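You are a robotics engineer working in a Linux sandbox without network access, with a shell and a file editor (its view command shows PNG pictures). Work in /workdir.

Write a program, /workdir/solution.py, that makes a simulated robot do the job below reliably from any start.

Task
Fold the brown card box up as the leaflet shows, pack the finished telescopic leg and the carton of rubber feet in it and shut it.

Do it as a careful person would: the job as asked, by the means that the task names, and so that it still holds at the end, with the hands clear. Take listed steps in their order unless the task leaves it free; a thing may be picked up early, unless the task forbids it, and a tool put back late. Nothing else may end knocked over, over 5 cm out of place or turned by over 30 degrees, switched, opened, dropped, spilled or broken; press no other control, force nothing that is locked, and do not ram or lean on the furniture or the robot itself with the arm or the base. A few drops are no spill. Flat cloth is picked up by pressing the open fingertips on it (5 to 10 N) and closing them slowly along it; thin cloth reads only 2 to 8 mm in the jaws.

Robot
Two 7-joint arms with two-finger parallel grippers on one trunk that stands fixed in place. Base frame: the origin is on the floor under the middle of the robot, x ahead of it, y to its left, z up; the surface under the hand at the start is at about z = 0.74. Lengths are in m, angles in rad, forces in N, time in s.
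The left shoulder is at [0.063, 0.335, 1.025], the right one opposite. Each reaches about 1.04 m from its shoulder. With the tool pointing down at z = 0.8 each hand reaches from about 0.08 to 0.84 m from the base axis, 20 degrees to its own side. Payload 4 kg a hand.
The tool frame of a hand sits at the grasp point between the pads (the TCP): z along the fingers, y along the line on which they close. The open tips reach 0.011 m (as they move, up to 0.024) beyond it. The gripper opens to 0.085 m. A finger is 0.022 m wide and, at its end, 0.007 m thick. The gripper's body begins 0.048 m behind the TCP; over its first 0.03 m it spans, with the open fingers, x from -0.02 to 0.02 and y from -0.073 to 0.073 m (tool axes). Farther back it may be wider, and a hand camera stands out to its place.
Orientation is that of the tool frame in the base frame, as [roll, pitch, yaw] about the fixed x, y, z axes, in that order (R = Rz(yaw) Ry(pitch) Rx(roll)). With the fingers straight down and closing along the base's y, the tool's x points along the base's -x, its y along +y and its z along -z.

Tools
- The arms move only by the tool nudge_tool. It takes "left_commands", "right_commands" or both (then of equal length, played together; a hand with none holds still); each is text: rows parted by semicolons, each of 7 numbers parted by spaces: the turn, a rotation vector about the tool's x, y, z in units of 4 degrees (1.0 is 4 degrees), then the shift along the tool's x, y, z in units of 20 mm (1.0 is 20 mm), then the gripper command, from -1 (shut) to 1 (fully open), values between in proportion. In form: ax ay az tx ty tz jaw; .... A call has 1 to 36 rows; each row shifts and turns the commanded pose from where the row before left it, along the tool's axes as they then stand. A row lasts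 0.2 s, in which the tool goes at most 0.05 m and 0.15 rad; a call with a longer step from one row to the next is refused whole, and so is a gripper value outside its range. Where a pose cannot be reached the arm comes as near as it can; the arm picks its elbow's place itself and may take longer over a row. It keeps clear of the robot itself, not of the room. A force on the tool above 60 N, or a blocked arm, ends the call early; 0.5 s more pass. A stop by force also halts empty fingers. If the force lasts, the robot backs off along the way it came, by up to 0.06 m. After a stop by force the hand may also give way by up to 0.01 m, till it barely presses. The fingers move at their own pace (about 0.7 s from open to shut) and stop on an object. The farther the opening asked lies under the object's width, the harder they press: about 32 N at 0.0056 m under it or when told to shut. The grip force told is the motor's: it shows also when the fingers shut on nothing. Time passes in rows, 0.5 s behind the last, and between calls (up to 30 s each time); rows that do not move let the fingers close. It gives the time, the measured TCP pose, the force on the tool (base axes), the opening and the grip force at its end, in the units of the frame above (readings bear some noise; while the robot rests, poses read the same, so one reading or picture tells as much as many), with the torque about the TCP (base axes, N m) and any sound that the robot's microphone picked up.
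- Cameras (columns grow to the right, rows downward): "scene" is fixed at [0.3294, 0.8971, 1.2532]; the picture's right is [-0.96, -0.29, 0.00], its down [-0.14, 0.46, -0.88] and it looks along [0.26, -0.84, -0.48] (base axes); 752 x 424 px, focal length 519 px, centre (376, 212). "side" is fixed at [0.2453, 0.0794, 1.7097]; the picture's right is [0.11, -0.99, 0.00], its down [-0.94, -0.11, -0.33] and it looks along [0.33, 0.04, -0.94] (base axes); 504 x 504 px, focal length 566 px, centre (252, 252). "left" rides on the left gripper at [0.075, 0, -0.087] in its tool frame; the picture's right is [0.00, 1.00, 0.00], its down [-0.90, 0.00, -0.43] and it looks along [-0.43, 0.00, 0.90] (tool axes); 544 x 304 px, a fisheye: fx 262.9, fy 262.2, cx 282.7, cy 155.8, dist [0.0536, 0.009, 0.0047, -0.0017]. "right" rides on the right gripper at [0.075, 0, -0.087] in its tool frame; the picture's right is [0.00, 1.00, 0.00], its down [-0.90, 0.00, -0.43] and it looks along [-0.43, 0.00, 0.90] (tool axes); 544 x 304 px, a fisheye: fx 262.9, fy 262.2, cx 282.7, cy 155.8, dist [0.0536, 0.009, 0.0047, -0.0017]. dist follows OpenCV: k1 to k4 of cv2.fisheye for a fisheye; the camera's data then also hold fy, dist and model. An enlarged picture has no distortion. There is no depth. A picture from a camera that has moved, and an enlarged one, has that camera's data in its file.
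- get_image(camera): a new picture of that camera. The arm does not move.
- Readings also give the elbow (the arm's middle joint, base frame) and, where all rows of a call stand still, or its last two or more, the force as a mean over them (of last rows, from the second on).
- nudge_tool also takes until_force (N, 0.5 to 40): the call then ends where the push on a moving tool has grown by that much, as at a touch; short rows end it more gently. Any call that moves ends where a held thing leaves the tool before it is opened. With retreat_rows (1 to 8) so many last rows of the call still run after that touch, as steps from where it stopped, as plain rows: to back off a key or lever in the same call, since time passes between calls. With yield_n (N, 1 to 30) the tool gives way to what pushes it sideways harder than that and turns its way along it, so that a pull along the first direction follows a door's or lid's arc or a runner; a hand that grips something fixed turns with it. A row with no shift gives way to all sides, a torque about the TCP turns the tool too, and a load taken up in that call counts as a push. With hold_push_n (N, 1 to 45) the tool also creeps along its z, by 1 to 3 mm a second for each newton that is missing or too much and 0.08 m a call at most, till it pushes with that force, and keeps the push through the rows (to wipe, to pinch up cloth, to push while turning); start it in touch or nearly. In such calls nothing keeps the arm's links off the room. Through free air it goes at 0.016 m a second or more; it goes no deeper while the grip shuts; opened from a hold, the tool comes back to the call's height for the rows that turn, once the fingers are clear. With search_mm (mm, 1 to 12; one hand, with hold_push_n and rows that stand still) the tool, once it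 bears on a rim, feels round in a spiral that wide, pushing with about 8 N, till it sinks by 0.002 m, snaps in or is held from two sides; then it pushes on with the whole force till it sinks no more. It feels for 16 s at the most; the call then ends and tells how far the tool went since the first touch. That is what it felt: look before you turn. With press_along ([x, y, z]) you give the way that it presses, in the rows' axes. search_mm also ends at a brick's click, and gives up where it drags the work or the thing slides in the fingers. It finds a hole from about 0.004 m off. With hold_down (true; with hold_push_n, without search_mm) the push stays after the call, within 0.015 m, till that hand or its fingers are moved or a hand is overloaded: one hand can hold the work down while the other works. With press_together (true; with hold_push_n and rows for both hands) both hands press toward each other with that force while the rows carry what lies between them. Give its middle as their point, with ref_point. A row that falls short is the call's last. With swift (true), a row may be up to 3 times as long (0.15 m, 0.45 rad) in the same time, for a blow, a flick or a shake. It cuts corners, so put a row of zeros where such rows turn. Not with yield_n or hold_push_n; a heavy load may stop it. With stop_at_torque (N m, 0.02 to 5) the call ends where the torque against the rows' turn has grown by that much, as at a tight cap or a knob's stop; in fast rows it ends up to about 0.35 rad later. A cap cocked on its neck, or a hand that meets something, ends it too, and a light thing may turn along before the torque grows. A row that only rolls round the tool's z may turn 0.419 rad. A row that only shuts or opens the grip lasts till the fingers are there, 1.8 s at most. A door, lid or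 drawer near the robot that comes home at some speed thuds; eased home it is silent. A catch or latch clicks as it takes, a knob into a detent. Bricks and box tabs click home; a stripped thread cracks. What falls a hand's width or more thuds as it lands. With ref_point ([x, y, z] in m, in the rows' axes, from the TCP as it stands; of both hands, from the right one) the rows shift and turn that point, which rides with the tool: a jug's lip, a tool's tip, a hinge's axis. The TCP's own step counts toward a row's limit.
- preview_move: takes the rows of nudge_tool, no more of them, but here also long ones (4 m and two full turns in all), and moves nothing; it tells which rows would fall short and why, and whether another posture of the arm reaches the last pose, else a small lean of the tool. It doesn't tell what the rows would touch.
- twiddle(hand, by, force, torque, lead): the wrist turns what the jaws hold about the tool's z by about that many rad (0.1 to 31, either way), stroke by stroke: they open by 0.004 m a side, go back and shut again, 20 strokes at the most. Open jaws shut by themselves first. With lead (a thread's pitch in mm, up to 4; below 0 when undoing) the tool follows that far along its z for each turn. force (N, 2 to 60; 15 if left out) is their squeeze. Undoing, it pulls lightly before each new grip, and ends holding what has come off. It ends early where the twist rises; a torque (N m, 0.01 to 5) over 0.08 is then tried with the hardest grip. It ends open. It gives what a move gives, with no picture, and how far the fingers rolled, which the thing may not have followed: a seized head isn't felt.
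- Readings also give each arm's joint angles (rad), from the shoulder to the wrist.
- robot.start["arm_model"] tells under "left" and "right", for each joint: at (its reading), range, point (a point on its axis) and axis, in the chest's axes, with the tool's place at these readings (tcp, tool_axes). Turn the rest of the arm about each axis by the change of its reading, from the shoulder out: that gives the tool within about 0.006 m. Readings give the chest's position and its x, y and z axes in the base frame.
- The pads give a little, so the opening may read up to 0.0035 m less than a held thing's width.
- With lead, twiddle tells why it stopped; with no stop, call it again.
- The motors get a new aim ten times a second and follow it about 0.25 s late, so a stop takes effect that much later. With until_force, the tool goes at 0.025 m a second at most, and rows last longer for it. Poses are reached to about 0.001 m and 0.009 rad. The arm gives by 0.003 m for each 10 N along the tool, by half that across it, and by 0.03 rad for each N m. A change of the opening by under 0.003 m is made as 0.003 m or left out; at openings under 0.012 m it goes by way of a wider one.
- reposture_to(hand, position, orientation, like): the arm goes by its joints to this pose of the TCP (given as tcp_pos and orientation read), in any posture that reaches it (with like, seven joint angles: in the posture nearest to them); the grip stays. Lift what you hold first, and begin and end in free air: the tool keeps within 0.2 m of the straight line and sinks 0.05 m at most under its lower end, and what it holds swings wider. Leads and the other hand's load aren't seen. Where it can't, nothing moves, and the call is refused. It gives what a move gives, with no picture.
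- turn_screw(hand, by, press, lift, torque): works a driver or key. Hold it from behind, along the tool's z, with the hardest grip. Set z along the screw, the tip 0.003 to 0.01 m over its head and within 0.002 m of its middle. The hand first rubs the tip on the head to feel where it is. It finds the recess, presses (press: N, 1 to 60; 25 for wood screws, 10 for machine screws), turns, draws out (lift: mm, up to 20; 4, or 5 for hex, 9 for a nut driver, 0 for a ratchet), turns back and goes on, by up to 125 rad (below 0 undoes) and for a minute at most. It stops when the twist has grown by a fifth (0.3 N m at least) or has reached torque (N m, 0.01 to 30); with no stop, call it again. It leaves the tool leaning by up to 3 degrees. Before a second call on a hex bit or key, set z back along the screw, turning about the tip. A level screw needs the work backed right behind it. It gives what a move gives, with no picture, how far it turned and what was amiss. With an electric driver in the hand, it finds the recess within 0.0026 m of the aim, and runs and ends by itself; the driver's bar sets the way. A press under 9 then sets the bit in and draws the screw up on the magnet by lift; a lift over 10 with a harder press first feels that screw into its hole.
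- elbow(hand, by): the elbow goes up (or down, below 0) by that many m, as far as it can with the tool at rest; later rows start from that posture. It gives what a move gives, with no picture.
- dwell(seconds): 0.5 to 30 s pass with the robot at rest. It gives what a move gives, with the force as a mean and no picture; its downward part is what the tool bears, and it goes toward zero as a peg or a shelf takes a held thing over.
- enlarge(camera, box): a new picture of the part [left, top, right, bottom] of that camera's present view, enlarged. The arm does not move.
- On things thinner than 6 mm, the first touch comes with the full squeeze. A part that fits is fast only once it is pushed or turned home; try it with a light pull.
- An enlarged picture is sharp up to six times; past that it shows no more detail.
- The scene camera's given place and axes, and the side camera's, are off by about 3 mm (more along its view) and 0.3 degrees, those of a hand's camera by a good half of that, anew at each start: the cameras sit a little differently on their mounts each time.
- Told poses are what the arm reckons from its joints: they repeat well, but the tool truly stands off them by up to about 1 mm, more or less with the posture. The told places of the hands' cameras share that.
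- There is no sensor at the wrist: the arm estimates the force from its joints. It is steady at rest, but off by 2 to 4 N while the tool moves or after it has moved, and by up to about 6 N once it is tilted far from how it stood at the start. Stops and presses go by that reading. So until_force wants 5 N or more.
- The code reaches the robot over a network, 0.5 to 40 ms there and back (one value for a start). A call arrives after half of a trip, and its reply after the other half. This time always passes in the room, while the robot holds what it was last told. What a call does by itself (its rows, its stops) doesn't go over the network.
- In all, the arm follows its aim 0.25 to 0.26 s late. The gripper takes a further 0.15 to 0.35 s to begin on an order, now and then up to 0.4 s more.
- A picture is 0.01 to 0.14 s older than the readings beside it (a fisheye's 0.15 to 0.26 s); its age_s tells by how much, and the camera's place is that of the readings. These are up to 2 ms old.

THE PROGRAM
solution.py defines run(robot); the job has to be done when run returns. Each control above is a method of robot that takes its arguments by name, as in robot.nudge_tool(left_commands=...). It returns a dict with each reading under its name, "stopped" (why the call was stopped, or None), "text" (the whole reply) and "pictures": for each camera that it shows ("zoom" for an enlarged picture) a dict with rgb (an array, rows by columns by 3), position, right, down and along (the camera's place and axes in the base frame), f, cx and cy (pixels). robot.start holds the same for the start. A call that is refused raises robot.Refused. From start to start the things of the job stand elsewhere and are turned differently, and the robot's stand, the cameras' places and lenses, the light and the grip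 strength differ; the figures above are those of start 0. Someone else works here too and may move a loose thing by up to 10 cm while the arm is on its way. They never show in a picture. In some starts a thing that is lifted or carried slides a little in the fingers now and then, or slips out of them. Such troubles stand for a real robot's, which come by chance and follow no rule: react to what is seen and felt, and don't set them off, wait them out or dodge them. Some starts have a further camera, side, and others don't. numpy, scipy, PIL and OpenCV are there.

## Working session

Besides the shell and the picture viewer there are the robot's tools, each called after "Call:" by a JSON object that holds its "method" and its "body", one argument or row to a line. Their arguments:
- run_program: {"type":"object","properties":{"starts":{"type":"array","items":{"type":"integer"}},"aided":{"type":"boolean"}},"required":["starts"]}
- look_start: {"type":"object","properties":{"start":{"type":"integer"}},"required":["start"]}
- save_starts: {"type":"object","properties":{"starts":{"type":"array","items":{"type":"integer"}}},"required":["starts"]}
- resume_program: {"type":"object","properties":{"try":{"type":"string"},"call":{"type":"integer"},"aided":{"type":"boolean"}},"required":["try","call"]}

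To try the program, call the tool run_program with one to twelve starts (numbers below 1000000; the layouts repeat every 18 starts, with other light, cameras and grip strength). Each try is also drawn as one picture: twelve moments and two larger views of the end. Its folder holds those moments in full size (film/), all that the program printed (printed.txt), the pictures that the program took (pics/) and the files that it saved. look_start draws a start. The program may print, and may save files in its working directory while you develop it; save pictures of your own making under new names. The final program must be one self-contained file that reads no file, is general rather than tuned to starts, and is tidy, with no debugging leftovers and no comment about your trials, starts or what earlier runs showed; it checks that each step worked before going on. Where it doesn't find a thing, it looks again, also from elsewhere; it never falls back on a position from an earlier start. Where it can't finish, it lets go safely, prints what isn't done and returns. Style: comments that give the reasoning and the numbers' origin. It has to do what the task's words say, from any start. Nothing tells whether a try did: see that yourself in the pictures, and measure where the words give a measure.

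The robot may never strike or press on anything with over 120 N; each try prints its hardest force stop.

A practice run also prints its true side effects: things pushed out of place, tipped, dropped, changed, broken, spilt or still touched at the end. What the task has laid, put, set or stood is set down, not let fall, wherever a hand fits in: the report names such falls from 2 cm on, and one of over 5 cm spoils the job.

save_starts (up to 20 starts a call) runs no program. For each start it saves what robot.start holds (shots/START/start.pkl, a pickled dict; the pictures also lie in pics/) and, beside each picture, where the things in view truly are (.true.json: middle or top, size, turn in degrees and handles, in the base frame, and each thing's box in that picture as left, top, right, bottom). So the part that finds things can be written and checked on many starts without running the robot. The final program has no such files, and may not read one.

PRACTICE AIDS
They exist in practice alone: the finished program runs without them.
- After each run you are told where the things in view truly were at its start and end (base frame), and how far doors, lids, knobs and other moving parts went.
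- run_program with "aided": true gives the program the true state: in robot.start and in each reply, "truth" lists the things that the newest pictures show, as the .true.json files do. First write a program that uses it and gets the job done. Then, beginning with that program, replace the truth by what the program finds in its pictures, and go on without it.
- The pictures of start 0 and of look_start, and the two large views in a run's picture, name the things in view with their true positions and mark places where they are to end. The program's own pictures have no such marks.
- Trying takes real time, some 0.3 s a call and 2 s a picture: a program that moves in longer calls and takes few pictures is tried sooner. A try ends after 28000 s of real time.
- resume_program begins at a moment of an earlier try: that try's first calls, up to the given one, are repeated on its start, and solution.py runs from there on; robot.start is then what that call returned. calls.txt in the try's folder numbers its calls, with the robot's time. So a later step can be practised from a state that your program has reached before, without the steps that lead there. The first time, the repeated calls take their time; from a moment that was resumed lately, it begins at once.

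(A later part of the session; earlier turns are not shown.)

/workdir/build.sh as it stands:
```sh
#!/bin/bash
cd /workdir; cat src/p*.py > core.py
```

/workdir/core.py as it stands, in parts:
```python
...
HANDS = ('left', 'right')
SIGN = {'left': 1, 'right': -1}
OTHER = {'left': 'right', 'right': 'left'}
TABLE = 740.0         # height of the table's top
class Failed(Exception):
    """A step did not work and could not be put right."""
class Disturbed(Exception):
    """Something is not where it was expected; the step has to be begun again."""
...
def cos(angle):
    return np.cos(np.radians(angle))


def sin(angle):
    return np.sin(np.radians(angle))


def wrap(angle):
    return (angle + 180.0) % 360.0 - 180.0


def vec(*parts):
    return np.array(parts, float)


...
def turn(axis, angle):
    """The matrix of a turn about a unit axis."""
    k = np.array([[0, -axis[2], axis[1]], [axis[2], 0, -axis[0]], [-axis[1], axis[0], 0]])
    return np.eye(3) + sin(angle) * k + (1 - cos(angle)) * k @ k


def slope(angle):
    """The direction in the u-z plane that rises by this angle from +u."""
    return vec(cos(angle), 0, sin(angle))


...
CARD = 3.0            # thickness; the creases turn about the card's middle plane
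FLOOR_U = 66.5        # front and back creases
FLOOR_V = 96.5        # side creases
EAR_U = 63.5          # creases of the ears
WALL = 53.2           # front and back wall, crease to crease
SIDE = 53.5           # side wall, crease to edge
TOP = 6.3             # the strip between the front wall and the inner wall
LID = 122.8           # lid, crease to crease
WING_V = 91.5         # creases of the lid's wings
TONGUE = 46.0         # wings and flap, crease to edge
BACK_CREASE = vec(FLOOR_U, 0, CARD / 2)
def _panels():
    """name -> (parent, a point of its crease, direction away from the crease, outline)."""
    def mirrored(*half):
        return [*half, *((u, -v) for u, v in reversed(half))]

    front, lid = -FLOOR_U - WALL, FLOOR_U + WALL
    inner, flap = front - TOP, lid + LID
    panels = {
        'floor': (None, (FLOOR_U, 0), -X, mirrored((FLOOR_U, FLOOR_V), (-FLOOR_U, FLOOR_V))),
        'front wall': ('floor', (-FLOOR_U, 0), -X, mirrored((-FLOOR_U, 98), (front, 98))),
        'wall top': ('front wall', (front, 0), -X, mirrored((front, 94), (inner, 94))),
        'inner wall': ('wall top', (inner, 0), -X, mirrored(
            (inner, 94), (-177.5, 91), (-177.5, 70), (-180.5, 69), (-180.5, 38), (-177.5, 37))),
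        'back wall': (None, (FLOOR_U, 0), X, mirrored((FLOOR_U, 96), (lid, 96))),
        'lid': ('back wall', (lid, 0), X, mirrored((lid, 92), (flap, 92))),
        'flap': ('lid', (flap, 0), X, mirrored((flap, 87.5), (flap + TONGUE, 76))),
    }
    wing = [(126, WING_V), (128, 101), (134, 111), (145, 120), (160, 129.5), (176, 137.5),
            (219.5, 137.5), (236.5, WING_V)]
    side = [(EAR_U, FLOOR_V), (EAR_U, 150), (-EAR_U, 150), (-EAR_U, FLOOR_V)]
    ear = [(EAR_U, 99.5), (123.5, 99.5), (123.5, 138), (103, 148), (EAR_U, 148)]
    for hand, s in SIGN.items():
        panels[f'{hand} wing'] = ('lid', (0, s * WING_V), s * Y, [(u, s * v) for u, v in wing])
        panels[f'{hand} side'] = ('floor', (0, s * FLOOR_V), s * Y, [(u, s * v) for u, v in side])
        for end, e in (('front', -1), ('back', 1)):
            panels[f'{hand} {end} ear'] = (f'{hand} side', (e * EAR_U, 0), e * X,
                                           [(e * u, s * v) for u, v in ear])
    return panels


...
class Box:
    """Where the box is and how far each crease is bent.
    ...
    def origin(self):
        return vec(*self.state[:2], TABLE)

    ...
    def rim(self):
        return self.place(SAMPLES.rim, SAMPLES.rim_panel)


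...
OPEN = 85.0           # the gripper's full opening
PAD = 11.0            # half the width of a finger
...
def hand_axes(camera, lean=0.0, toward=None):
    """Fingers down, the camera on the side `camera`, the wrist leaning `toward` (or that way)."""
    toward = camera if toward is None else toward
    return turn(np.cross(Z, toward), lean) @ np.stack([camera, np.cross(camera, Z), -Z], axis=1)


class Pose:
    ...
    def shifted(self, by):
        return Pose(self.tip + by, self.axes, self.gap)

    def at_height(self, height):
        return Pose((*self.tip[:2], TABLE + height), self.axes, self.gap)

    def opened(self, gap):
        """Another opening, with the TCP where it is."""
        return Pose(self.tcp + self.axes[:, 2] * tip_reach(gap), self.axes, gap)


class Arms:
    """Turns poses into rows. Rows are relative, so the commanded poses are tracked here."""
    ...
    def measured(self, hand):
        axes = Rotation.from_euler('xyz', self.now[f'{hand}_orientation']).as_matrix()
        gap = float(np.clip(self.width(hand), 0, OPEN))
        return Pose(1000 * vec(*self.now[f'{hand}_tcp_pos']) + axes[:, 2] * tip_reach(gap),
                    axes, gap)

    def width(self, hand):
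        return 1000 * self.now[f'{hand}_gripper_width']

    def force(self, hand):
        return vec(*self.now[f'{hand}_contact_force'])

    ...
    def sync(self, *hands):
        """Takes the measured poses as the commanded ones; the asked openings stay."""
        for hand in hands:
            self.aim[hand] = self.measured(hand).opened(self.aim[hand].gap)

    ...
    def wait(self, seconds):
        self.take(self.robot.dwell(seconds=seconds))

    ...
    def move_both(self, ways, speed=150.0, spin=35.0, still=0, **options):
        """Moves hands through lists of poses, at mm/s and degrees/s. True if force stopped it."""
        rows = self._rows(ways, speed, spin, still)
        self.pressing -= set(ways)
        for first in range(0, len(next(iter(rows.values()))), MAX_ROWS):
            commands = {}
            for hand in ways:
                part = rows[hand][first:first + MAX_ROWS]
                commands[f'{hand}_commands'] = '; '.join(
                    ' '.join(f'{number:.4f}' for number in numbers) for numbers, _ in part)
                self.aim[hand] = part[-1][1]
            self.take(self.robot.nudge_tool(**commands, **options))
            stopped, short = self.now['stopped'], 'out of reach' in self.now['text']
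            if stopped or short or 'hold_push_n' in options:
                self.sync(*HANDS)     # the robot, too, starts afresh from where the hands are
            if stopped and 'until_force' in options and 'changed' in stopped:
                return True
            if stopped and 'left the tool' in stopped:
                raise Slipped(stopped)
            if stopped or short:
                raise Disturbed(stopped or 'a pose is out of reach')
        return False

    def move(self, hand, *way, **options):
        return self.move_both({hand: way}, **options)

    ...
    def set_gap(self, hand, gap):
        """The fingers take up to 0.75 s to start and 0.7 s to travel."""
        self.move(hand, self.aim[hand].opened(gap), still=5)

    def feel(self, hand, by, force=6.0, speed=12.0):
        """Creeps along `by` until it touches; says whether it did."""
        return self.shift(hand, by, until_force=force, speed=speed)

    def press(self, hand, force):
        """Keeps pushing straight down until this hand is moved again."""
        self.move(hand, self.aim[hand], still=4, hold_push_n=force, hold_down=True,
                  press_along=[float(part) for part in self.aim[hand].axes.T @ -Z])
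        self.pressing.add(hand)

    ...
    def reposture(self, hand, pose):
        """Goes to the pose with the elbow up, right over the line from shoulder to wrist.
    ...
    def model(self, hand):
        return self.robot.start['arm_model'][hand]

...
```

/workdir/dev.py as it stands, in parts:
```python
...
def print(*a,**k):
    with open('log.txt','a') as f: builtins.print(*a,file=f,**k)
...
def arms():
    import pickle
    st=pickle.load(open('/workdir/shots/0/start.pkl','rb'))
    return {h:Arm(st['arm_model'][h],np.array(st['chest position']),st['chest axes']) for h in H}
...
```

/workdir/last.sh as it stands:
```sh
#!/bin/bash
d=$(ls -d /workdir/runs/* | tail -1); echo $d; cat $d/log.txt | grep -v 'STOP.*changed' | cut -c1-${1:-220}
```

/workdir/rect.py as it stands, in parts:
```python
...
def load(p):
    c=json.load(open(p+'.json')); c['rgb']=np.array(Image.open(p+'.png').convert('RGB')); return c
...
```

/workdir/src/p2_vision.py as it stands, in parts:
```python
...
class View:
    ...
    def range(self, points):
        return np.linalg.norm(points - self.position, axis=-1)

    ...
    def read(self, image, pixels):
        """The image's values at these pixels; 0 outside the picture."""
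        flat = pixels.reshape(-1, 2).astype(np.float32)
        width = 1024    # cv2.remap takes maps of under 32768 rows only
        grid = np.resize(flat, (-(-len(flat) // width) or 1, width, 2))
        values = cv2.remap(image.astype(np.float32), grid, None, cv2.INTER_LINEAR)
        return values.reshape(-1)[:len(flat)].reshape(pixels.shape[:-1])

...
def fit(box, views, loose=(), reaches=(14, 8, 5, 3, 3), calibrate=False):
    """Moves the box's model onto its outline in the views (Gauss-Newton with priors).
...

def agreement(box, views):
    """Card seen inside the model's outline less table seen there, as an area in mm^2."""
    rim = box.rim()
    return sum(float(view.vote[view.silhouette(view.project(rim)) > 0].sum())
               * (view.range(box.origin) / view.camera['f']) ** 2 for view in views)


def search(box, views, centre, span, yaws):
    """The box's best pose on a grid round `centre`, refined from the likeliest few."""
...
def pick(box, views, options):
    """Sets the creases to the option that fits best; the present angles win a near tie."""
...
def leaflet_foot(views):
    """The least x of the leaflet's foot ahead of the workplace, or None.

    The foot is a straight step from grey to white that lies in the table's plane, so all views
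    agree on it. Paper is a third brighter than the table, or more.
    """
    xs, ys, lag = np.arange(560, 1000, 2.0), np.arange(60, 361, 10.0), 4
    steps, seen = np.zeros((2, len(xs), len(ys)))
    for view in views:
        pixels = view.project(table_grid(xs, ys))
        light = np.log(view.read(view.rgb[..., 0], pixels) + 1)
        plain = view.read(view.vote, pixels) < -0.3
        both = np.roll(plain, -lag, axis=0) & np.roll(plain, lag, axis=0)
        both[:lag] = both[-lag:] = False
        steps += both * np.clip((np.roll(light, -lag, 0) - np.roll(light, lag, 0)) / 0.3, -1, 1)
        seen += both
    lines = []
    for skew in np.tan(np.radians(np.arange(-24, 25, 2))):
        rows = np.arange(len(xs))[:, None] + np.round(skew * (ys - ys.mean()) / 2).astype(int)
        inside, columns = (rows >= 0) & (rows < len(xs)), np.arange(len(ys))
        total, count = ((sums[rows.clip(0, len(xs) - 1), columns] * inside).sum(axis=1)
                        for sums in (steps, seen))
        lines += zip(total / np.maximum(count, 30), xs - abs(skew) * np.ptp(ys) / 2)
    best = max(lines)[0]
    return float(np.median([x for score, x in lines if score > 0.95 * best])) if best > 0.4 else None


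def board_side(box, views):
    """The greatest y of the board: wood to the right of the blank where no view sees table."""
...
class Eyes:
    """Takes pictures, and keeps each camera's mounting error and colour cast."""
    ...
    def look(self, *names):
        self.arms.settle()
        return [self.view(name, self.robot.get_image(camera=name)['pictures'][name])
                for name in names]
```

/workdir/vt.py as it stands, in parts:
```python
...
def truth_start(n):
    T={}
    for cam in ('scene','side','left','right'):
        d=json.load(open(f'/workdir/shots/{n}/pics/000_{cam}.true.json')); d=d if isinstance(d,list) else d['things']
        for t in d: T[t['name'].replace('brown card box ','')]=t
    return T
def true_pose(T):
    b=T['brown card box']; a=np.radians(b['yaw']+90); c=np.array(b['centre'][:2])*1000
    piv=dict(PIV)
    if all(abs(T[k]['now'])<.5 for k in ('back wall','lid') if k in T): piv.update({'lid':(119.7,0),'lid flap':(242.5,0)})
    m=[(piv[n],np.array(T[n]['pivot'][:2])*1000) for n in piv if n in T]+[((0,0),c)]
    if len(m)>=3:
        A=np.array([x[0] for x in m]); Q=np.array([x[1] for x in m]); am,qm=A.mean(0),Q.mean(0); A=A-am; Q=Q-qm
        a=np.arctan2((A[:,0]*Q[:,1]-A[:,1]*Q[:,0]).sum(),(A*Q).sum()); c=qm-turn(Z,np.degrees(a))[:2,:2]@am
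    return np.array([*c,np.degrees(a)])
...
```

```bash
cd /workdir && python3 - <<'E'
s=open('src/p2_vision.py').read()
s=s.replace('"""The least x of the leaflet\'s foot ahead of the workplace, or None.','"""The leaflet\'s foot as a line x = a + b * y, given as (b, a); None if it is not seen.')
s=s.replace('''        lines += zip(total / np.maximum(count, 30), xs - abs(skew) * np.ptp(ys) / 2)
    best = max(lines)[0]
    return float(np.median([x for score, x in lines if score > 0.95 * best])) if best > 0.4 else None
''','''        lines += [(score, skew, x - skew * ys.mean())
                  for score, x in zip(total / np.maximum(count, 30), xs)]
    lines = np.array(lines)
    best = lines[:, 0].max()
    return lines[lines[:, 0] > 0.95 * best, 1:].mean(axis=0) if best > 0.4 else None
''')
open('src/p2_vision.py','w').write(s)
E
cat > src/p4_job.py <<'E'


# --------------------------------------------------------------------------------------------
# The job. One hand pins the box to the table while the other folds.
# --------------------------------------------------------------------------------------------

SPRING_BACK = 0.635   # see the top of the file
SHUT = {'back wall': 88, 'lid': 91, 'flap': 88}
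LOCKED = {'front wall': 90, 'wall top': 85, 'inner wall': 95}


def kept(angle):
    """The angle that a crease keeps after it was held at this one."""
    return SPRING_BACK * (angle - 9.5)


class Bench:
    """Finding, placing and pinning the box: what every folding step needs."""

    def __init__(self, robot):
        self.robot = robot
        self.arms = Arms(robot)
        self.eyes = Eyes(robot, self.arms)
        self.box = Box()
        self.leaflet = self.board = None
        self.station = None     # x, y and yaw at which the box is worked on
        self.pin_spot = None    # the hand that pins the box, and where

    # ---- poses in the box frame

    def pose(self, point, axes, gap=0.0):
        return Pose(self.box.origin + self.box.axes @ point, self.box.axes @ axes, gap)

    def tip(self, hand):
        return self.box.axes.T @ (self.arms.measured(hand).tip - self.box.origin)

    def shift(self, hand, by, **options):
        self.arms.shift(hand, self.box.axes @ by, **options)

    def clear_height(self):
        return max(90.0, self.box.rim()[..., 2].max() - TABLE + 30)

    def rise(self, hand):
        self.arms.rise(hand, self.clear_height())

    def hover(self, hand, pose):
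        """Goes over the top of the box to a place above the pose."""
        self.rise(hand)
        self.arms.move(hand, pose.at_height(max(self.clear_height(), pose.tip[2] - TABLE)))

    def lower(self, hand, pose):
        """Comes down on a pose that should be free; a touch means that something has moved."""
        self.hover(hand, pose)
        if self.arms.move(hand, pose, until_force=10, speed=25):
            raise Disturbed('something is in the way')

    def touch_down(self, hand, point, axes):
        """Sets the shut fingertips on the surface at `point`."""
        corner = PAD * abs(axes[2, 0])      # a leaning finger lands on its corner
        self.lower(hand, self.pose(point + (corner + 6) * Z, axes))
        if not self.arms.feel(hand, -14 * Z):
            raise Disturbed('nothing under the fingers')

    def step_aside(self, hand):
        """Beside the box, with the camera looking in at it."""
        s = SIGN[hand]
        self.hover(hand, Pose((self.box.origin[0] + 40, self.box.origin[1] + s * 170, TABLE + 150),
                              hand_axes(s * Y)))

    # ---- looking

    def survey(self):
        """Finds the blank, the leaflet and the board, and calibrates the cameras on the blank.

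        A camera's mounting error turns with the hand and the blank does not, so pictures from
        two turns of each hand tell them apart.
        """
        for hand, y in (('left', 260), ('right', -60)):
            self.arms.set_gap(hand, 0)
            self.arms.reposture(hand, Pose((450, y, TABLE + 230), hand_axes(SIGN[hand] * Y)))
        for x, height in ((480, 230), (540, 280), (430, 280)):
            views = []
            for turned in (False, True):
                self.arms.move_both({hand: [Pose((x, y, TABLE + height),
                                                 hand_axes(X if turned else SIGN[hand] * Y))]
                                     for hand, y in (('left', 260), ('right', -80))})
                views += self.eyes.look(*HANDS, *([] if turned else self.eyes.fixed))
            self.box = search(self.box, views[:3], (500, 150), 320, range(0, 360, 10))
            _, hits = fit(self.box, views)
            self.leaflet, self.board = leaflet_foot(views), board_side(self.box, views)
            if sound(hits, 0.8) and self.leaflet is not None and self.board is not None:
                fit(self.box, views, calibrate=True)
                return
        raise Failed('the blank, the leaflet and the board were not all found')

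    def locate(self, loose=(), options=(), cameras=HANDS):
        """Updates the box from new pictures. `options` are the ways a fold may have ended."""
        before, views = self.box, self.eyes.look(*cameras)
        box = copy.deepcopy(before)
        if options:
            pick(box, views, options)
        if not sound(fit(box, views, loose)[1]):
            views += self.eyes.look(*(name for name in self.eyes.fixed if name not in cameras))
            box = search(before, views, before.origin, 128, before.yaw + np.arange(-45, 46, 9))
            if options:
                pick(box, views, options)
            if not sound(fit(box, views, loose)[1]):
                raise Disturbed('the box is not seen where it was')
        self.box = box
        if self.arms.pressing and not self.near(before.state[:3], 12, 6):
            raise Disturbed('the box has moved')

    def check(self, name, angles):
        """Looks how far a crease is bent."""
        self.locate((name,), [{name: angle} for angle in angles], (*HANDS, 'scene'))
        return self.box[name]

    def near(self, pose, distance, angle):
        return (np.linalg.norm(self.box.state[:2] - pose[:2]) < distance
                and abs(wrap(self.box.yaw - pose[2])) < angle)

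    def find_again(self):
        """With both hands up and apart, looks for the box all round its last place."""
        for hand in HANDS:
            self.rise(hand)
        for height in (200, 280):
            for hand in HANDS:
                s = SIGN[hand]
                self.hover(hand, Pose((self.box.origin[0] + 30, 190 + s * 170, TABLE + height),
                                      hand_axes(s * Y)))
            views = self.eyes.look(*HANDS, *self.eyes.fixed)
            box = search(self.box, views, self.box.origin, 192, range(0, 360, 10))
            if sound(fit(box, views, self.springy())[1], 0.5):
                self.box = box
                return
        raise Failed('the box is lost from sight')

    def springy(self):
        """The creases that the box's own weight bends."""
        return [name for name in ('floor', 'back wall', 'lid') if self.box[name] > 5]

    # ---- placing the box

    def set_station(self, room_ahead, furthest, yaw):
        """As far out as suits the arms, with this much room before the leaflet.

        The right hand works up to 180 mm right of the box's middle and must clear the board.
        """
        y = max(190.0, self.board + 205)
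        foot = np.polyval(self.leaflet, (y - 80, y + 80)).min()
        self.station = vec(min(furthest, foot - room_ahead), y, yaw)

    def clamp(self, pose):
        """The nearest pose, further left and nearer the robot, clear of board and leaflet."""
        x, y, _ = self.box.at(*pose).rim()[0].T
        left = max(0.0, self.board + 20 - y.min())
        back = max(0.0, (x + 15 - np.polyval(self.leaflet, y + left)).max())
        return pose + (-back, left, 0)

    def slide(self):
        """Drags the box toward its station with a fingertip of each hand.

        The pads grip card twice as well as the table does, so the card goes with them. The
        hands lean apart, and turn the box by 50 degrees at most, so that they never meet.
        """
        begin = self.box.state[:3].copy()
        change = self.station - begin
        change[2] = wrap(change[2])
        share = min(1.0, 50 / max(abs(change[2]), 1))
        way = [self.clamp(begin + change * part) for part in np.linspace(0, share, 8)]
        way.insert(0, vec(begin[0], way[0][1], begin[2]))     # away from the board first
        spots = [vec(150, 50, CARD), vec(-15, -45, CARD)]
        if (turn(Z, way[4][2]) @ (spots[0] - spots[1]))[1] < 0:
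            spots.reverse()
        for hand, spot in zip(HANDS, spots):
            self.hover(hand, Pose(self.pose(spot, np.eye(3)).tip, hand_axes(SIGN[hand] * Y, 20)))
        self.locate()
        if not self.near(begin, 10, 5):
            return
        ways = {}
        for hand, spot in zip(HANDS, spots):
            axes = hand_axes(SIGN[hand] * Y, 20)
            self.touch_down(hand, spot, self.box.axes.T @ axes)
            height = self.arms.height(hand) - 6       # 6 mm into the card is about 12 N
            ways[hand] = [Pose(vec(x, y, 0) + turn(Z, yaw) @ spot, axes).at_height(height)
                          for x, y, yaw in (begin, *way)]
        self.arms.move_both({hand: way[:1] for hand, way in ways.items()}, speed=20)
        self.arms.move_both({hand: way[1:] for hand, way in ways.items()}, speed=60)
        self.box = self.box.at(*way[-1])
        self.arms.move_both({hand: [self.arms.aim[hand].at_height(self.clear_height())]
                             for hand in HANDS})
        self.locate()

    def carry(self):
        """Takes the tray by its front wall, rocks it onto its floor and moves it to its station."""
        self.step_aside('left')
        self.locate(self.springy())

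        def grip(tilt, height, gap):
            tipped = turn(Y, tilt)
            return self.pose(BACK_CREASE + tipped @ (vec(-63, -20, height) - BACK_CREASE),
                             tipped @ hand_axes(-Y), gap)

        tilt = self.box['floor']
        self.lower('right', grip(tilt, 100, 40))
        if self.arms.move('right', grip(tilt, 28, 40), until_force=10, speed=25):
            raise Disturbed('the fingers missed the front wall')
        self.arms.move('right', grip(tilt, 28, 0), still=6)
        if not 5 < self.arms.width('right') < 16:       # two walls and the gap between them
            raise Disturbed('the front wall is not between the fingers')
        self.arms.move('right', *(grip(a, 28, 0) for a in np.linspace(tilt, 0, 4)[1:]), speed=60)
        self.box['floor'], self.box['back wall'] = 0, self.box['back wall'] + tilt
        self.box = self.box.at(*self.station)
        self.arms.move('right', grip(0, 28, 0), speed=60, spin=17)
        self.arms.set_gap('right', 32)
        self.rise('right')
        self.locate(self.springy())

    def place(self, upright=False):
        """Brings the box to its station: with the lid flat on the table, or else `upright`."""
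        for _ in range(8):
            if self.near(self.station, 14, 5) and not (upright and self.box['floor'] > 5):
                return
            self.carry() if upright else self.slide()
        raise Disturbed('the box does not follow the hands')

    def pin(self, hand, spot, axes, force):
        """Holds the box down with one hand, unless that hand does so there already."""
        if hand not in self.arms.pressing or self.pin_spot != (hand, *spot):
            self.touch_down(hand, spot, axes)
            self.arms.press(hand, force)
            self.pin_spot = (hand, *spot)
            self.locate(self.springy())

    def persist(self, name, attempt, upright=False):
        """Repeats an attempt until it reports success, finding the box anew after trouble."""
        lost = False
        for _ in range(5):
            try:
                if lost:
                    self.find_again()
                    lost = False
                if not self.arms.pressing:
                    self.place(upright)
                if attempt():
                    return
                print(f'{name}: not yet as it should be')
            except (Disturbed, self.robot.Refused) as trouble:
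                print(f'{name}: {trouble}')
                lost = True
        raise Failed(name)


class Folder(Bench):
    """The leaflet's steps."""

    def feel_edge(self, hand, axes, point, toward):
        """Sets the fingers on the table at `point`, slides them to the card, tells where."""
        self.touch_down(hand, vec(*point[:2], 0), axes)
        self.shift(hand, 0.3 * Z)
        if not self.arms.feel(hand, self.box.axes @ (20 * toward), force=5):
            raise Disturbed('no edge of card beside the fingers')
        return self.tip(hand)

    def bend(self, name, hand, crease, out, length, radius, peak):
        """Folds up a panel that lies on the table, with the side of the shut fingers.

        No finger gets under flat card, so the pad is pressed against the cut edge and lifts it
        by friction. That slips at about 20 degrees, but leaves the edge 4 mm up; from there a
        second go holds until the pad can push on the panel's face, `radius` from the crease.
        """
        axes = hand_axes(out)

        def arc(angle, reach):
            """A point of the panel's outer face."""
            return crease + out * (reach * cos(angle) + CARD / 2 * sin(angle)) \
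                + Z * (reach * sin(angle) - CARD / 2 * cos(angle))

        def pry(first, last, squeeze):
            """Follows the edge's arc, `squeeze` inside it (the arm gives 1.5 N for each mm)."""
            edge = arc(first, length)
            if first < 20:
                offset = self.feel_edge(hand, axes, edge + (PAD + 7) * out, -out) - edge
            else:
                offset = PAD * out - 8 * Z
                self.lower(hand, self.pose(edge + offset + 8 * out, axes))
            way = [self.pose(arc(angle, length - squeeze) + offset, axes)
                   for angle in np.arange(first, last + 1, 4.5)]
            self.arms.move(hand, way[0], speed=20)
            self.arms.move(hand, *way, speed=25)

        angle = self.box[name]
        if angle < 3:
            pry(0, 28, 8)
            self.shift(hand, 12 * out + 3 * Z)
            angle = 5
        pry(angle, max(angle, 60), 6)
        self.box[name] = kept(peak)
        self.arms.move(hand, *(self.pose(arc(a, radius) + PAD * out, axes)
                               for a in np.linspace(max(70, angle + 10), peak, 10)), speed=50)
        self.arms.wait(6)
        self.arms.move(hand, *(self.pose(arc(a, radius - 4) + PAD * out, axes)
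                               for a in np.linspace(peak - 12, kept(peak) - 28, 5)), speed=80)
        self.rise(hand)

    def squeeze(self, hand, *way, **options):
        """Closes on card that gives way, which the robot may take for a lost grip."""
        for pose in way:
            for _ in range(3):
                try:
                    self.arms.move(hand, pose, **options)
                    break
                except Slipped:
                    continue

    def pin_floor(self, hand):
        self.pin(hand, vec(0, SIGN[hand] * 45, CARD), hand_axes(SIGN[hand] * Y, 20), 25)

    def side(self, hand):
        """Step 2. The sides have to keep 84 degrees, or their ears block the inner wall later."""
        s, name = SIGN[hand], f'{hand} side'
        self.hover(hand, self.pose(vec(0, s * 168, 0), hand_axes(s * Y)))
        self.pin_floor(OTHER[hand])
        # The finger's width and the arm's give take 6 degrees off the 155 that are asked.
        self.bend(name, hand, vec(0, s * FLOOR_V, CARD / 2), s * Y, SIDE, 42, 155)
        self.box[name] = 86
        return self.check(name, range(0, 80, 10)) > 76

    def ear(self, hand, end):
        """Step 3. One finger sweeps the ear in, then both squeeze it toward its side wall."""
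        s, e, name = SIGN[hand], {'front': -1, 'back': 1}[end], f'{hand} {end} ear'
        # At the front the wrist leans away from the robot, which cannot fold its arm so tightly.
        lean = 20 if end == 'front' else 0
        axes, radius, height = hand_axes(X, lean), 45, 18 + 0.4 * lean

        def at(angle, gap=62):
            """The inner finger's corner is on the ear's outer face, level with its top edge."""
            u = EAR_U + radius * cos(angle) + CARD / 2 * sin(angle) + PAD / cos(lean)
            v = FLOOR_V - radius * sin(angle) + CARD / 2 * cos(angle) + gap / 2
            v += 10 * np.clip((100 - angle) / 20, 0, 1)     # at first the finger's back pushes
            return self.pose(vec(e * u - (52 - height) * sin(lean) / cos(lean), s * v, height),
                             axes, gap)

        self.hover(hand, at(-42))
        self.pin_floor(OTHER[hand])
        self.lower(hand, at(-42))
        self.arms.move(hand, *(at(angle) for angle in range(-30, 121, 10)), speed=80)
        self.squeeze(hand, *(at(angle, radius * sin(angle) + CARD)
                             for angle in np.linspace(125, 150, 4)), speed=40)
        self.arms.wait(5)
        self.squeeze(hand, at(120), speed=50, still=4)
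        self.arms.move(hand, *(at(angle) for angle in range(110, 60, -10)), speed=80)
        self.rise(hand)
        self.box[name] = 86
        return self.check(name, range(0, 70, 15)) > 65

    def front_wall(self):
        """Step 4. The wall is pried up by its side edge: its far edge would bend the wrong crease.

        Its crease is long and stiff, so both hands press harder than for the other panels.
        """
        axes = hand_axes(-Y)
        self.hover('right', self.pose(vec(-111, -116, 0), axes))
        self.pin('left', vec(-44, 10, CARD), hand_axes(X, 20), 40)

        def pry(first, last, radius, squeeze, seconds):
            edge = vec(-FLOOR_U - radius * cos(first), -98, 0)
            begin = self.feel_edge('right', axes, edge - (PAD + 7) * Y, Y) + squeeze * Y

            def at(angle):
                return self.pose(begin + radius * (slope(180 - angle) - slope(180 - first)), axes)

            self.arms.move('right', at(first), speed=20)
            self.arms.move('right', *map(at, np.arange(first + 5, last + 1, 5)), speed=25)
            self.arms.wait(seconds)
            self.arms.move('right', *map(at, np.linspace(last - 10, kept(last), 3)), speed=40)
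            self.shift('right', -19 * Y, speed=40)

        angle = self.box['front wall']
        if angle < 4:
            pry(0, 30, 47, 12, 2)
            angle = 6
        pry(angle, 81, 44, 11, 4)
        self.box['front wall'] = 37
        self.rise('right')
        return self.check('front wall', range(0, 60, 8)) > 22

    def roll_over(self):
        """Steps 4 and 5. The open hand stands the front wall up and rolls the inner wall over it.

        The far finger does the pushing. Once the inner wall points down the hand straddles both
        walls, and a low squeeze brings the tabs over their slots.
        """
        def at(wall, roll, radius, lean, gap):
            """The finger is on the inner wall, which is bent by `roll` from the front wall."""
            angle = 180 - wall - roll
            point = (vec(-FLOOR_U, 0, CARD / 2) + WALL * slope(180 - wall)
                     + TOP * slope(180 - wall - roll / 2) + radius * slope(angle)
                     + CARD / 2 * slope(angle + 90))
            back = 7 * np.clip((10 + angle - lean) / 20, 0, 1)      # the finger's thickness
            return self.pose(point - slope(lean) * (gap / 2 + back), hand_axes(-Y, lean, -X), gap)

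        def raising():
            """The way up to an upright front wall, from however the walls stand now."""
            roll = max(0.0, self.box['wall top'] + self.box['inner wall'] - 20)
            walls = np.linspace(min(self.box['front wall'] - 12, 80), 90, 8)
            return roll, [at(wall, roll, np.interp(wall, (40, 60), (38, 42)),
                             np.interp(wall + roll, (40, 80), (0, 20)), 45) for wall in walls]

        self.hover('right', raising()[1][0].shifted(self.box.axes @ (-15 * X)))
        self.pin('left', vec(42, 0, CARD), hand_axes(X, 20), 30)
        rolled, way = raising()
        self.lower('right', way[0].shifted(self.box.axes @ vec(-15, 0, 10)))
        self.arms.heard = ''
        self.arms.move('right', *way, speed=50)
        # Pushed past upright, the front wall would drive the ears under the inner wall, so from
        # a roll of 75 degrees on the finger draws it back a little.
        self.squeeze('right', *(at(*numbers) for numbers in (
            (91, 15, 43, 20, 50), (91, 30, 43, 20, 55), (91, 45, 43, 20, 55), (91, 60, 43, 20, 55),
            (90, 75, 43, 20, 55), (89, 85, 43, 20, 55), (88, 95, 43, 15, 55), (88, 105, 42, 10, 52),
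            (90, 120, 41, 5, 46), (90, 135, 40, 0, 38), (90, 150, 40, 0, 29))
            if numbers[1] > rolled), speed=50)
        # The tabs drag on the floor before they reach the slots; only a low grip lifts them over.
        axes = hand_axes(-Y)
        self.squeeze('right', *(self.pose(vec(u, 0, z), axes, gap) for u, z, gap in (
            (-51, 17, 34), (-52, 13, 31), (-54, 10, 27), (-56, 9, 22), (-58, 9, 17), (-60, 9, 12),
            (-63, 9, 6), (-63, 9, 0))), speed=50, still=2)
        self.arms.wait(2)
        self.squeeze('right', self.arms.aim['right'].opened(30), still=5)
        self.box['front wall'], self.box['wall top'], self.box['inner wall'] = LOCKED.values()
        self.rise('right')
        options = [{'front wall': wall, 'wall top': 0.6 * roll, 'inner wall': 0.4 * roll}
                   for wall in (40, 55, 70) for roll in (0, 30, 60, 90, 120)]
        self.locate((), options, (*HANDS, 'scene'))
        return self.box['front wall'] > 84

    def seat_tabs(self):
        """Step 5. A press on the wall's top clicks the two tabs home."""
        self.hover('right', self.pose(vec(-62, 0, 0), hand_axes(-Y)))
        self.pin('left', vec(42, 0, CARD), hand_axes(X, 20), 30)
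        for v in (0, -53, 53):      # the middle, and if need be over each tab
            self.lower('right', self.pose(vec(-62, v, 64), hand_axes(-Y)))
            if not self.arms.feel('right', -16 * Z):
                raise Disturbed('the front wall is not under the fingers')
            self.shift('right', -12 * Z, speed=20, still=2)     # about 18 N
            self.rise('right')
            if self.arms.heard.count('click') >= 2:
                break
        return True

    def pin_lid(self, hand):
        self.pin(hand, vec(185, SIGN[hand] * 40, CARD), hand_axes(SIGN[hand] * Y, 20), 30)

    def back_wall(self):
        """Step 6. With the lid pinned, a finger on the front wall rolls the tray up on its back.

        That bends the back crease to 90 degrees and leaves the lid flat for step 7.
        """
        axes = hand_axes(X)

        def at(tilt, squeeze):
            face = vec(-FLOOR_U - CARD / 2 + squeeze, -45, 25)
            return self.pose(BACK_CREASE + turn(Y, tilt) @ (face - BACK_CREASE) - PAD * X, axes)

        self.hover('right', at(0, -10))
        self.pin_lid('left')
        tilt = self.box['floor']
        self.lower('right', at(tilt, -10))
        self.arms.move('right', at(tilt, 9), speed=25)
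        self.arms.move('right', *(at(a, 9) for a in np.linspace(tilt, 92, 16)), speed=60)
        self.arms.wait(5)
        self.arms.move('right', *(at(a, 6) for a in np.linspace(85, 35, 8)), at(25, -10), speed=60)
        self.box['floor'] = 31      # the tray's weight draws it down from the 51 that the crease keeps
        self.rise('right')
        return self.check('floor', range(0, 91, 10)) > 20

    def wing(self, hand):
        """Step 7. Wings that keep over 80 degrees find their way in between the sides."""
        s, name = SIGN[hand], f'{hand} wing'
        crease = vec(198, s * WING_V, CARD / 2)
        self.hover(hand, self.pose(crease + s * 64 * Y, hand_axes(s * Y)))
        self.pin_lid(OTHER[hand])
        self.bend(name, hand, crease, s * Y, TONGUE, 38, 150)
        self.box[name] = 87
        return self.check(name, range(0, 80, 10)) > 76

    def flap(self):
        """Step 7. The flap is left at about 58 degrees: its spring is what holds the lid shut."""
        crease = vec(FLOOR_U + WALL + LID, 45, CARD / 2)
        self.hover('left', self.pose(crease + 64 * X, hand_axes(X)))
        self.pin_lid('right')
        self.bend('flap', 'left', crease, X, TONGUE, 38, 102)
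        return self.check('flap', range(0, 50, 8)) > 42

    def shut(self):
        """Step 8. The open left hand swings the lid over while the right one tucks the flap in.

        One left finger pushes on the lid and the other keeps the back wall upright. Until the lid
        is at 60 degrees that would shove the box away, so the right hand holds a corner down.
        """
        def fork(wall, lid, radius, lean, offset=(0, 0, 0)):
            point = (BACK_CREASE + WALL * slope(wall) + radius * slope(wall + lid)
                     + CARD / 2 * slope(wall + lid - 90) - 10 * Y + offset)
            return self.pose(point + OPEN / 2 * slope(-lean), hand_axes(Y, lean, X), OPEN)

        def tucker(u, z):
            return self.pose(vec(u, -10, z), hand_axes(-Y, 20, -X))

        corner = hand_axes(-Y, 42)      # leaning out sideways, clear of the flap's sweep
        self.pin('right', vec(-61, -81, 56), corner, 15)
        wall = self.box['back wall']
        self.lower('left', fork(wall, 0, 122, 15, (35, 0, -15)))
        self.arms.move('left', *(fork(a, 0, 122, np.interp(a, (42, 66, 90), (15, 20, 28)), (13, 0, -15))
                                 for a in np.linspace(wall, 90, 8)), speed=80)
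        self.arms.move('left', *(fork(90, lid, radius, lean, (u, 0, 0)) for lid, radius, lean, u in (
            (10, 104, 30, 9), (20, 99, 32, 7), (30, 94, 34, 5), (38, 89, 35, 3), (50, 82, 35, 1),
            (57, 78, 35, 0), (63, 75.5, 35, 0))), speed=60)
        self.box['back wall'], self.box['lid'] = 90, 61.5
        self.shift('right', vec(0, -5, 22), speed=50)
        self.arms.sync('right')
        self.arms.move('right', self.pose(vec(-80, -105, 85), corner),
                       self.pose(vec(-115, -100, 100), hand_axes(-Y, 20, -X)), tucker(-111, 100))
        self.locate(('lid', 'flap'), cameras=(*HANDS, 'scene'))
        # The finger bends the flap to 110 degrees, so that its edge is behind the inner wall,
        # and keeps it there while the lid comes down far enough for the edge to be in.
        self.arms.move('right', *(tucker(u, z) for u, z in (
            (-76, 94), (-68, 86), (-58, 81), (-47, 80))), speed=40, still=2)
        for lid, u, z in ((67, -48, 74), (71, -50, 68), (76, -53, 65)):
            self.arms.move_both({'left': [fork(90, lid, 75.5, 98 - lid)], 'right': [tucker(u, z)]},
                                speed=30)
        self.shift('right', vec(-30, 0, 15))
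        self.arms.move('left', *(fork(90, lid, 75.5, 98 - lid) for lid in (78, 84, 90)), speed=30)
        self.arms.wait(5)
        self.shift('left', vec(6, 0, 6), speed=40)
        self.shift('left', vec(10, 0, 70), speed=80)
        for name, angle in SHUT.items():
            self.box[name] = angle
        for hand in reversed(HANDS):
            self.step_aside(hand)
        self.arms.wait(5)
        self.locate(('back wall', 'lid'),
                    [{'back wall': wall, 'lid': lid, 'flap': 60}
                     for wall in (45, 60, 75, 88) for lid in range(30, 81, 10)], (*HANDS, 'scene'))
        return self.box['back wall'] + self.box['lid'] > 172

    def steps(self):
        """The steps in the leaflet's order: what each is, its attempt, and the box's station.

        A station is given as the room needed ahead of the box's middle, the greatest x that
        suits the arms, and the yaw.
        """
        flat = (305, 470, 0)        # the flap's edge is 289 mm ahead
        lid = (365, 400, 0)         # the left hand and its camera need room behind the flap
        upright = (305, 430, 40)    # turned, so that each hand has its own side of the lid
        return [
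            ('right side up', lambda: self.side('right'), flat),
            ('left side up', lambda: self.side('left'), flat),
            ('left front ear in', lambda: self.ear('left', 'front'), flat),
            ('left back ear in', lambda: self.ear('left', 'back'), flat),
            ('right back ear in', lambda: self.ear('right', 'back'), flat),
            ('right front ear in', lambda: self.ear('right', 'front'), flat),
            ('front wall up', self.front_wall, flat),
            ('inner wall rolled over', self.roll_over, flat),
            ('tabs clicked home', self.seat_tabs, flat),
            ('back wall up', self.back_wall, lid),
            ('right wing in', lambda: self.wing('right'), lid),
            ('left wing in', lambda: self.wing('left'), lid),
            ('flap in', self.flap, lid),
            ('lid shut', self.shut, upright),
        ]

    def do(self, name, attempt, station):
        self.set_station(*station)
        if not self.near(self.station, 25, 10):
            for hand in HANDS:
                self.rise(hand)
        self.persist(name, attempt, upright=station[2] != 0)
E
python3 - <<'E'
s=open('/workdir/src/p2_vision.py').read()
s=s.replace('''

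def agreement(''','''

def sound(hits, share=0.6):
    """Whether a fit found its edges: a wrong pose finds under half of them."""
    return len(hits) >= 40 and hits.mean() >= share


def agreement(''')
open('/workdir/src/p2_vision.py','w').write(s)
E
cat > dbg.py <<'E'
"""dev wrapper: logs truth next to estimates, saves state at step boundaries, saves views"""
import sys,pickle,time,traceback,builtins,os,glob
sys.path.insert(0,'/workdir')
import numpy as np, core
from core import *
from vt import true_pose
np.set_printoptions(precision=1,suppress=True,linewidth=250)
def log(*a):
    with open('log.txt','a') as f: builtins.print(*a,file=f)
core.print=lambda *a:log('PRINT',*a)
TN={'left wing':'left lid wing','right wing':'right lid wing','flap':'lid flap'}
ab=lambda n:''.join(w[0] for w in n.split())
class Proxy:
    def __init__(s,r,n=0): s.r=r; s.start=r.start; s.Refused=r.Refused; s.n=n; s.T={}; s.cur={}; s.job=None; s.trace=False; s.note(r.start)
    def note(s,r):
        t=r.get('truth')
        if t:
            t=t.get('things',t) if isinstance(t,dict) else t
            s.cur={k['name'].replace('brown card box ',''):k for k in t}; s.T.update(s.cur)
    def __getattr__(s,k):
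        f=getattr(s.r,k)
        def g(**a):
            s.n+=1
            try: r=f(**a)
            except s.r.Refused as e: log('REFUSED',k,e); raise
            s.note(r)
            if k!='get_image':
                ex=[l for l in r['text'].split('\n') if not l.startswith(('clock','left_','right_','chest','stopped'))]
                if ex: log('  TEXT',s.n,' | '.join(ex)[:300])
                if r.get('stopped') and 'changed' not in r['stopped']: log('  STOP',s.n,r['stopped'][:150])
                if s.trace and s.job and k=='nudge_tool': s.job.arms.now=r; s.job.show('  .')
            return r
        return g
class Dbg(core.Job if hasattr(core,'Job') else Folder):
    def show(s,tag):
        p=s.robot; B=s.box.axes; f=lambda v:' '.join('%.0f'%x for x in v)
        b=p.cur.get('brown card box')
        log(tag,p.n,*['%s(%s)F(%s)w%.0f'%(h[0].upper(),f(s.tip(h)),f(B.T@s.arms.force(h)),s.arms.width(h)) for h in HANDS],
            *(['box',f(B.T@(np.array(b['centre'])*1000-s.box.origin)),b['tilt']] if b else []),
            ' '.join('%s=%.0f'%(ab(n),t['now']) for n,t in sorted(p.cur.items()) if 'now' in t and abs(t['now'])>1 and not any(m in n for m in getattr(s,'mute',()))))
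    def err(s):
        T=s.robot.cur
        try:
            if s.box['floor']>3:
                p=np.array(T['lid']['pivot'][:2])*1000; q=np.array(T['lid flap']['pivot'][:2])*1000; a=np.degrees(np.arctan2(*(q-p)[::-1]))
                tp=np.array([*(p-119.7*np.array([cos(a),sin(a)])),a])
            else: tp=true_pose({k:v for k,v in T.items() if k not in ('lid','lid flap')})
        except KeyError: return '-'
        d=s.box.state[:3]-tp; d[:2]=(s.box.axes.T@[*d[:2],0])[:2]; d[2]=wrap(d[2]); return d
    def locate(s,loose=(),options=(),cameras=HANDS):
        H=[]; f0=core.fit; before=s.box.state.copy(); V=[]
        def f(b,views,*a,**k): r=f0(b,views,*a,**k); H.append(r[1]); V[:]=views; return r
        core.fit=f
        try: super().locate(loose,options,cameras)
        finally:
            core.fit=f0; T=s.robot.cur
            names=set(loose)|{n for o in options for n in o}
            log('  loc',s.robot.n,s.box.state[:3],'err',s.err(),'hits %d %.2f'%(len(H[-1]),H[-1].mean()) if H and len(H[-1]) else 'none','x%d'%len(H),
                *['%s %.0f/%.0f'%(ab(n),s.box[n],T.get(TN.get(n,n),{}).get('now',T.get('brown card box',{}).get('tilt',-1) if n=='floor' else -1)) for n in sorted(names)])
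            if getattr(s,'keep',True): pickle.dump(dict(views=[(v.name,v.camera,v.mount.copy(),np.packbits(v.clear),s.eyes.tints[v.name]) for v in V],before=before,after=s.box.state.copy(),T=T,loose=loose,options=options),open('loc%03d.pkl'%s.robot.n,'wb'))
    def state(s): return dict(n=s.robot.n,job={k:v for k,v in s.__dict__.items() if k not in ('robot','arms','eyes')},arms={k:v for k,v in s.arms.__dict__.items() if k!='robot'},eyes={k:v for k,v in s.eyes.__dict__.items() if k not in ('robot','arms')},model=s.robot.start['arm_model'])
    def restore(s,st):
        s.__dict__.update(st['job']); s.arms.__dict__.update(st['arms']); s.eyes.__dict__.update(st['eyes']); s.robot.n=st['n']
def go(robot,resume=None,last=99,trace=(),mute=(),hook=None):
    t0=time.time(); p=Proxy(robot); first=0
    if resume:
        st=pickle.load(open('/workdir/runs/%s/state%02d.pkl'%resume,'rb')); first=resume[1]
        p.start=dict(robot.start,arm_model=st['model'],pictures={k:None for k in st['eyes']['fixed']}); 
        if 'left_tcp_pos' not in p.start: p.start.update({k:v for k,v in st['arms']['now'].items() if k not in p.start})
    j=Dbg(p); p.job=j
    if resume: j.restore(st)
    j.mute=mute
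    try:
        if not resume: j.survey(); log('survey',j.box.state[:3],j.err(),j.leaflet,j.board)
        if hook: hook(j)
        for k,step in enumerate(j.steps()):
            if k<first or k>last: continue
            pickle.dump(j.state(),open('state%02d.pkl'%k,'wb')); p.trace=k in trace
            log('== step',k,step[0],'call',p.n,'t=%.0f real=%.0f'%(j.arms.now['clock'],time.time()-t0))
            j.do(*step); j.show('  done')
        pickle.dump(j.state(),open('state%02d.pkl'%(min(last,len(j.steps())-1)+1),'wb')); log('== end call',p.n,'real=%.0f'%(time.time()-t0))
    except Exception: log(traceback.format_exc()[-900:]); j.show('crash')
    return j
E
cat > solution.py <<'E'
import sys; sys.path.insert(0,'/workdir')
from dbg import go
def run(robot): go(robot)
E
./build.sh; python3 -c "import dbg"
```

```text
(no output)
```

Call:
{"method": "run_program", "body": {
  "starts": [8],
  "aided": true
}}

```text
start 8: the program ran to its end; ended at 226 s after 132 calls; force stops 0; side effects: spares box is still touched; picture: runs/042_start8/film.png
truly, at the start (base frame, m): brown card box middle [0.463, 0.151, 0.741], turned -81.0 degrees; finished telescopic leg middle [0.431, -0.073, 0.76], turned 3.0 degrees; brown card box inside top [0.465, 0.151, 0.743], turned -81.0 degrees; carton of rubber feet middle [0.43, -0.136, 0.76], turned 3.0 degrees; brown card box left back ear middle [0.535, 0.287, 0.741], turned to 0.0 degrees (shut 90.0, open 0.0); brown card box left side middle [0.444, 0.273, 0.741], turned to 0.0 degrees (shut 90.0, open 0.0); order board middle [0.439, -0.105, 0.752], turned -87.0 degrees; brown card box left lid wing middle [0.628, 0.289, 0.741], turned to 0.0 degrees (shut 90.0, open 0.0); brown card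 box left front ear middle [0.353, 0.258, 0.741], turned to -0.0 degrees (shut 90.0, open 0.0); brown card box back wall middle [0.555, 0.165, 0.741], turned to -0.0 degrees (shut 90.0, open 0.0); brown card box right side middle [0.482, 0.029, 0.741], turned to 0.0 degrees (shut 90.0, open 0.0); brown card box lid middle [0.642, 0.179, 0.741], turned to -0.0 degrees (shut 90.0, open 0.0); brown card box right back ear middle [0.573, 0.043, 0.741], turned to 0.0 degrees (shut 90.0, open 0.0); brown card box right front ear middle [0.39, 0.015, 0.741], turned to -0.0 degrees (shut 90.0, open 0.0); brown card box front wall middle [0.371, 0.137, 0.741], turned to -0.0 degrees (shut 90.0, open 0.0); brown card box lid flap middle [0.724, 0.191, 0.741], turned to 0.0 degrees (shut 90.0, open 0.0)
truly, at the end (base frame, m): brown card box middle [0.475, 0.179, 0.741], turned -86.0 degrees; finished telescopic leg middle [0.431, -0.073, 0.76], turned 3.0 degrees; brown card box inside top [0.476, 0.179, 0.743], turned -86.0 degrees; carton of rubber feet middle [0.43, -0.136, 0.76], turned 3.0 degrees; brown card box left side middle [0.465, 0.302, 0.742], turned to 0.1 degrees (shut 90.0, open 0.0); brown card box right side middle [0.482, 0.082, 0.768], turned to 89.7 degrees (shut 90.0, open 0.0); brown card box front wall middle [0.382, 0.172, 0.742], turned to 0.0 degrees (shut 90.0, open 0.0); brown card box back wall middle [0.568, 0.186, 0.741], turned to 0.1 degrees (shut 90.0, open 0.0); brown card box left front ear middle [0.373, 0.294, 0.742], turned to 0.0 degrees (shut 90.0, open 0.0); brown card box left back ear middle [0.557, 0.309, 0.742], turned to 0.2 degrees (shut 90.0, open 0.0); brown card box right back ear middle [0.573, 0.079, 0.768], turned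 to -22.0 degrees (shut 90.0, open 0.0); brown card box right front ear middle [0.393, 0.064, 0.768], turned to -22.1 degrees (shut 90.0, open 0.0); brown card box wall top middle [0.352, 0.169, 0.742], turned to -0.0 degrees (shut 90.0, open 0.0); brown card box inner wall middle [0.323, 0.167, 0.742], turned to -0.0 degrees (shut 90.0, open 0.0); brown card box lid middle [0.655, 0.193, 0.742], turned to -0.1 degrees (shut 90.0, open 0.0); brown card box left lid wing middle [0.65, 0.304, 0.742], turned to 0.2 degrees (shut 90.0, open 0.0)
truly, parts that move: brown card box left back ear turns from 90 (shut) to 0 (open) degrees: 0 at the start, 0 to 0.2 on the way, 0.2 at the end; brown card box left side turns from 90 (shut) to 0 (open) degrees: 0 at the start, 0 to 0.1 on the way, 0.1 at the end; brown card box left lid wing turns from 90 (shut) to 0 (open) degrees: 0 at the start, 0 to 0.2 on the way, 0.2 at the end; brown card box left front ear turns from 90 (shut) to 0 (open) degrees: -0 at the start, -0 to -0 on the way, 0 at the end; brown card box back wall turns from 90 (shut) to 0 (open) degrees: -0 at the start, -0 to 0.1 on the way, 0.1 at the end; brown card box right side turns from 90 (shut) to 0 (open) degrees: 0 at the start, 0 to 150.6 on the way, 89.7 at the end; brown card box lid turns from 90 (shut) to 0 (open) degrees: -0 at the start, -0.1 to -0 on the way, -0.1 at the end; brown card box right back ear turns from 90 (shut) to 0 (open) degrees: 0 at the start, -43.7 to 0 on the way, -22 at the end
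```

```bash
cd /workdir; ./last.sh 250 | head -40
```

```text
/workdir/runs/042_start8
  TEXT 1 left joints allow a turn about the tool's z of: [0.873, -6.283]
  TEXT 3 right joints allow a turn about the tool's z of: [6.283, -1.047]
  TEXT 5 left joints allow a turn about the tool's z of: [5.934, -1.396] | right joints allow a turn about the tool's z of: [1.92, -6.109]
  TEXT 11 left joints allow a turn about the tool's z of: [4.363, -2.967] | right joints allow a turn about the tool's z of: [3.491, -4.538]
survey [463.2 150.6   8.8] [ 0.1 -0.4 -0.1] [  0.3 767.8] -34.0
== step 0 right side up call 14 t=39 real=23
  TEXT 15 left joints allow a turn about the tool's z of: [5.411, -2.094]
  TEXT 16 right joints allow a turn about the tool's z of: [1.571, -6.109]
  loc 19 [462.2 150.5   8.8] err [-0.9 -0.3 -0. ] hits 250 1.00 x1
  TEXT 20 left joints allow a turn about the tool's z of: [5.411, -2.094]
  TEXT 21 left joints allow a turn about the tool's z of: [5.411, -2.094]
  TEXT 22 left joints allow a turn about the tool's z of: [5.411, -2.094]
  TEXT 23 right joints allow a turn about the tool's z of: [1.571, -6.109]
  TEXT 24 right joints allow a turn about the tool's z of: [1.571, -6.283]
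  TEXT 25 right joints allow a turn about the tool's z of: [1.571, -6.283]
  TEXT 26 left joints allow a turn about the tool's z of: [5.411, -2.094] | right joints allow a turn about the tool's z of: [1.571, -6.283]
  TEXT 27 left joints allow a turn about the tool's z of: [5.411, -2.094] | right joints allow a turn about the tool's z of: [1.571, -6.109]
  TEXT 28 left joints allow a turn about the tool's z of: [5.411, -1.92] | right joints allow a turn about the tool's z of: [1.396, -6.109]
  loc 31 [470.6 175.4   4.6] err [-0.8 -0.4  0.1] hits 230 1.00 x1
  TEXT 32 left joints allow a turn about the tool's z of: [5.411, -1.92]
  TEXT 33 right joints allow a turn about the tool's z of: [1.396, -6.109]
  loc 36 [470.7 175.5   4.6] err [-0.8 -0.3  0.1] hits 241 1.00 x1
  TEXT 37 left joints allow a turn about the tool's z of: [5.411, -1.92]
  TEXT 38 left joints allow a turn about the tool's z of: [5.411, -2.094]
  TEXT 39 left joints allow a turn about the tool's z of: [5.411, -2.094]
  TEXT 40 right joints allow a turn about the tool's z of: [1.396, -6.109]
  TEXT 41 right joints allow a turn about the tool's z of: [1.571, -6.109]
  TEXT 42 right joints allow a turn about the tool's z of: [1.571, -6.109]
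  TEXT 43 left joints allow a turn about the tool's z of: [5.411, -2.094] | right joints allow a turn about the tool's z of: [1.571, -6.109]
  TEXT 44 left joints allow a turn about the tool's z of: [5.411, -2.094] | right joints allow a turn about the tool's z of: [1.571, -6.283]
  TEXT 45 left joints allow a turn about the tool's z of: [5.411, -1.92] | right joints allow a turn about the tool's z of: [1.396, -6.109]
  loc 48 [471.9 177.2   4. ] err [-0.7 -0.3  0.1] hits 235 1.00 x1
  TEXT 49 right joints allow a turn about the tool's z of: [1.571, -5.934]
  TEXT 50 left joints allow a turn about the tool's z of: [5.934, -2.269]
  TEXT 51 left joints allow a turn about the tool's z of: [5.76, -2.443]
  TEXT 52 left joints allow a turn about the tool's z of: [5.76, -2.443]
  TEXT 53 left joints allow a turn about the tool's z of: [5.76, -2.443]
  loc 56 [472.  177.6   4.1] err [-0.6  0.   0.2] hits 162 0.99 x1
  TEXT 57 right joints allow a turn about the tool's z of: [1.571, -5.934]
```

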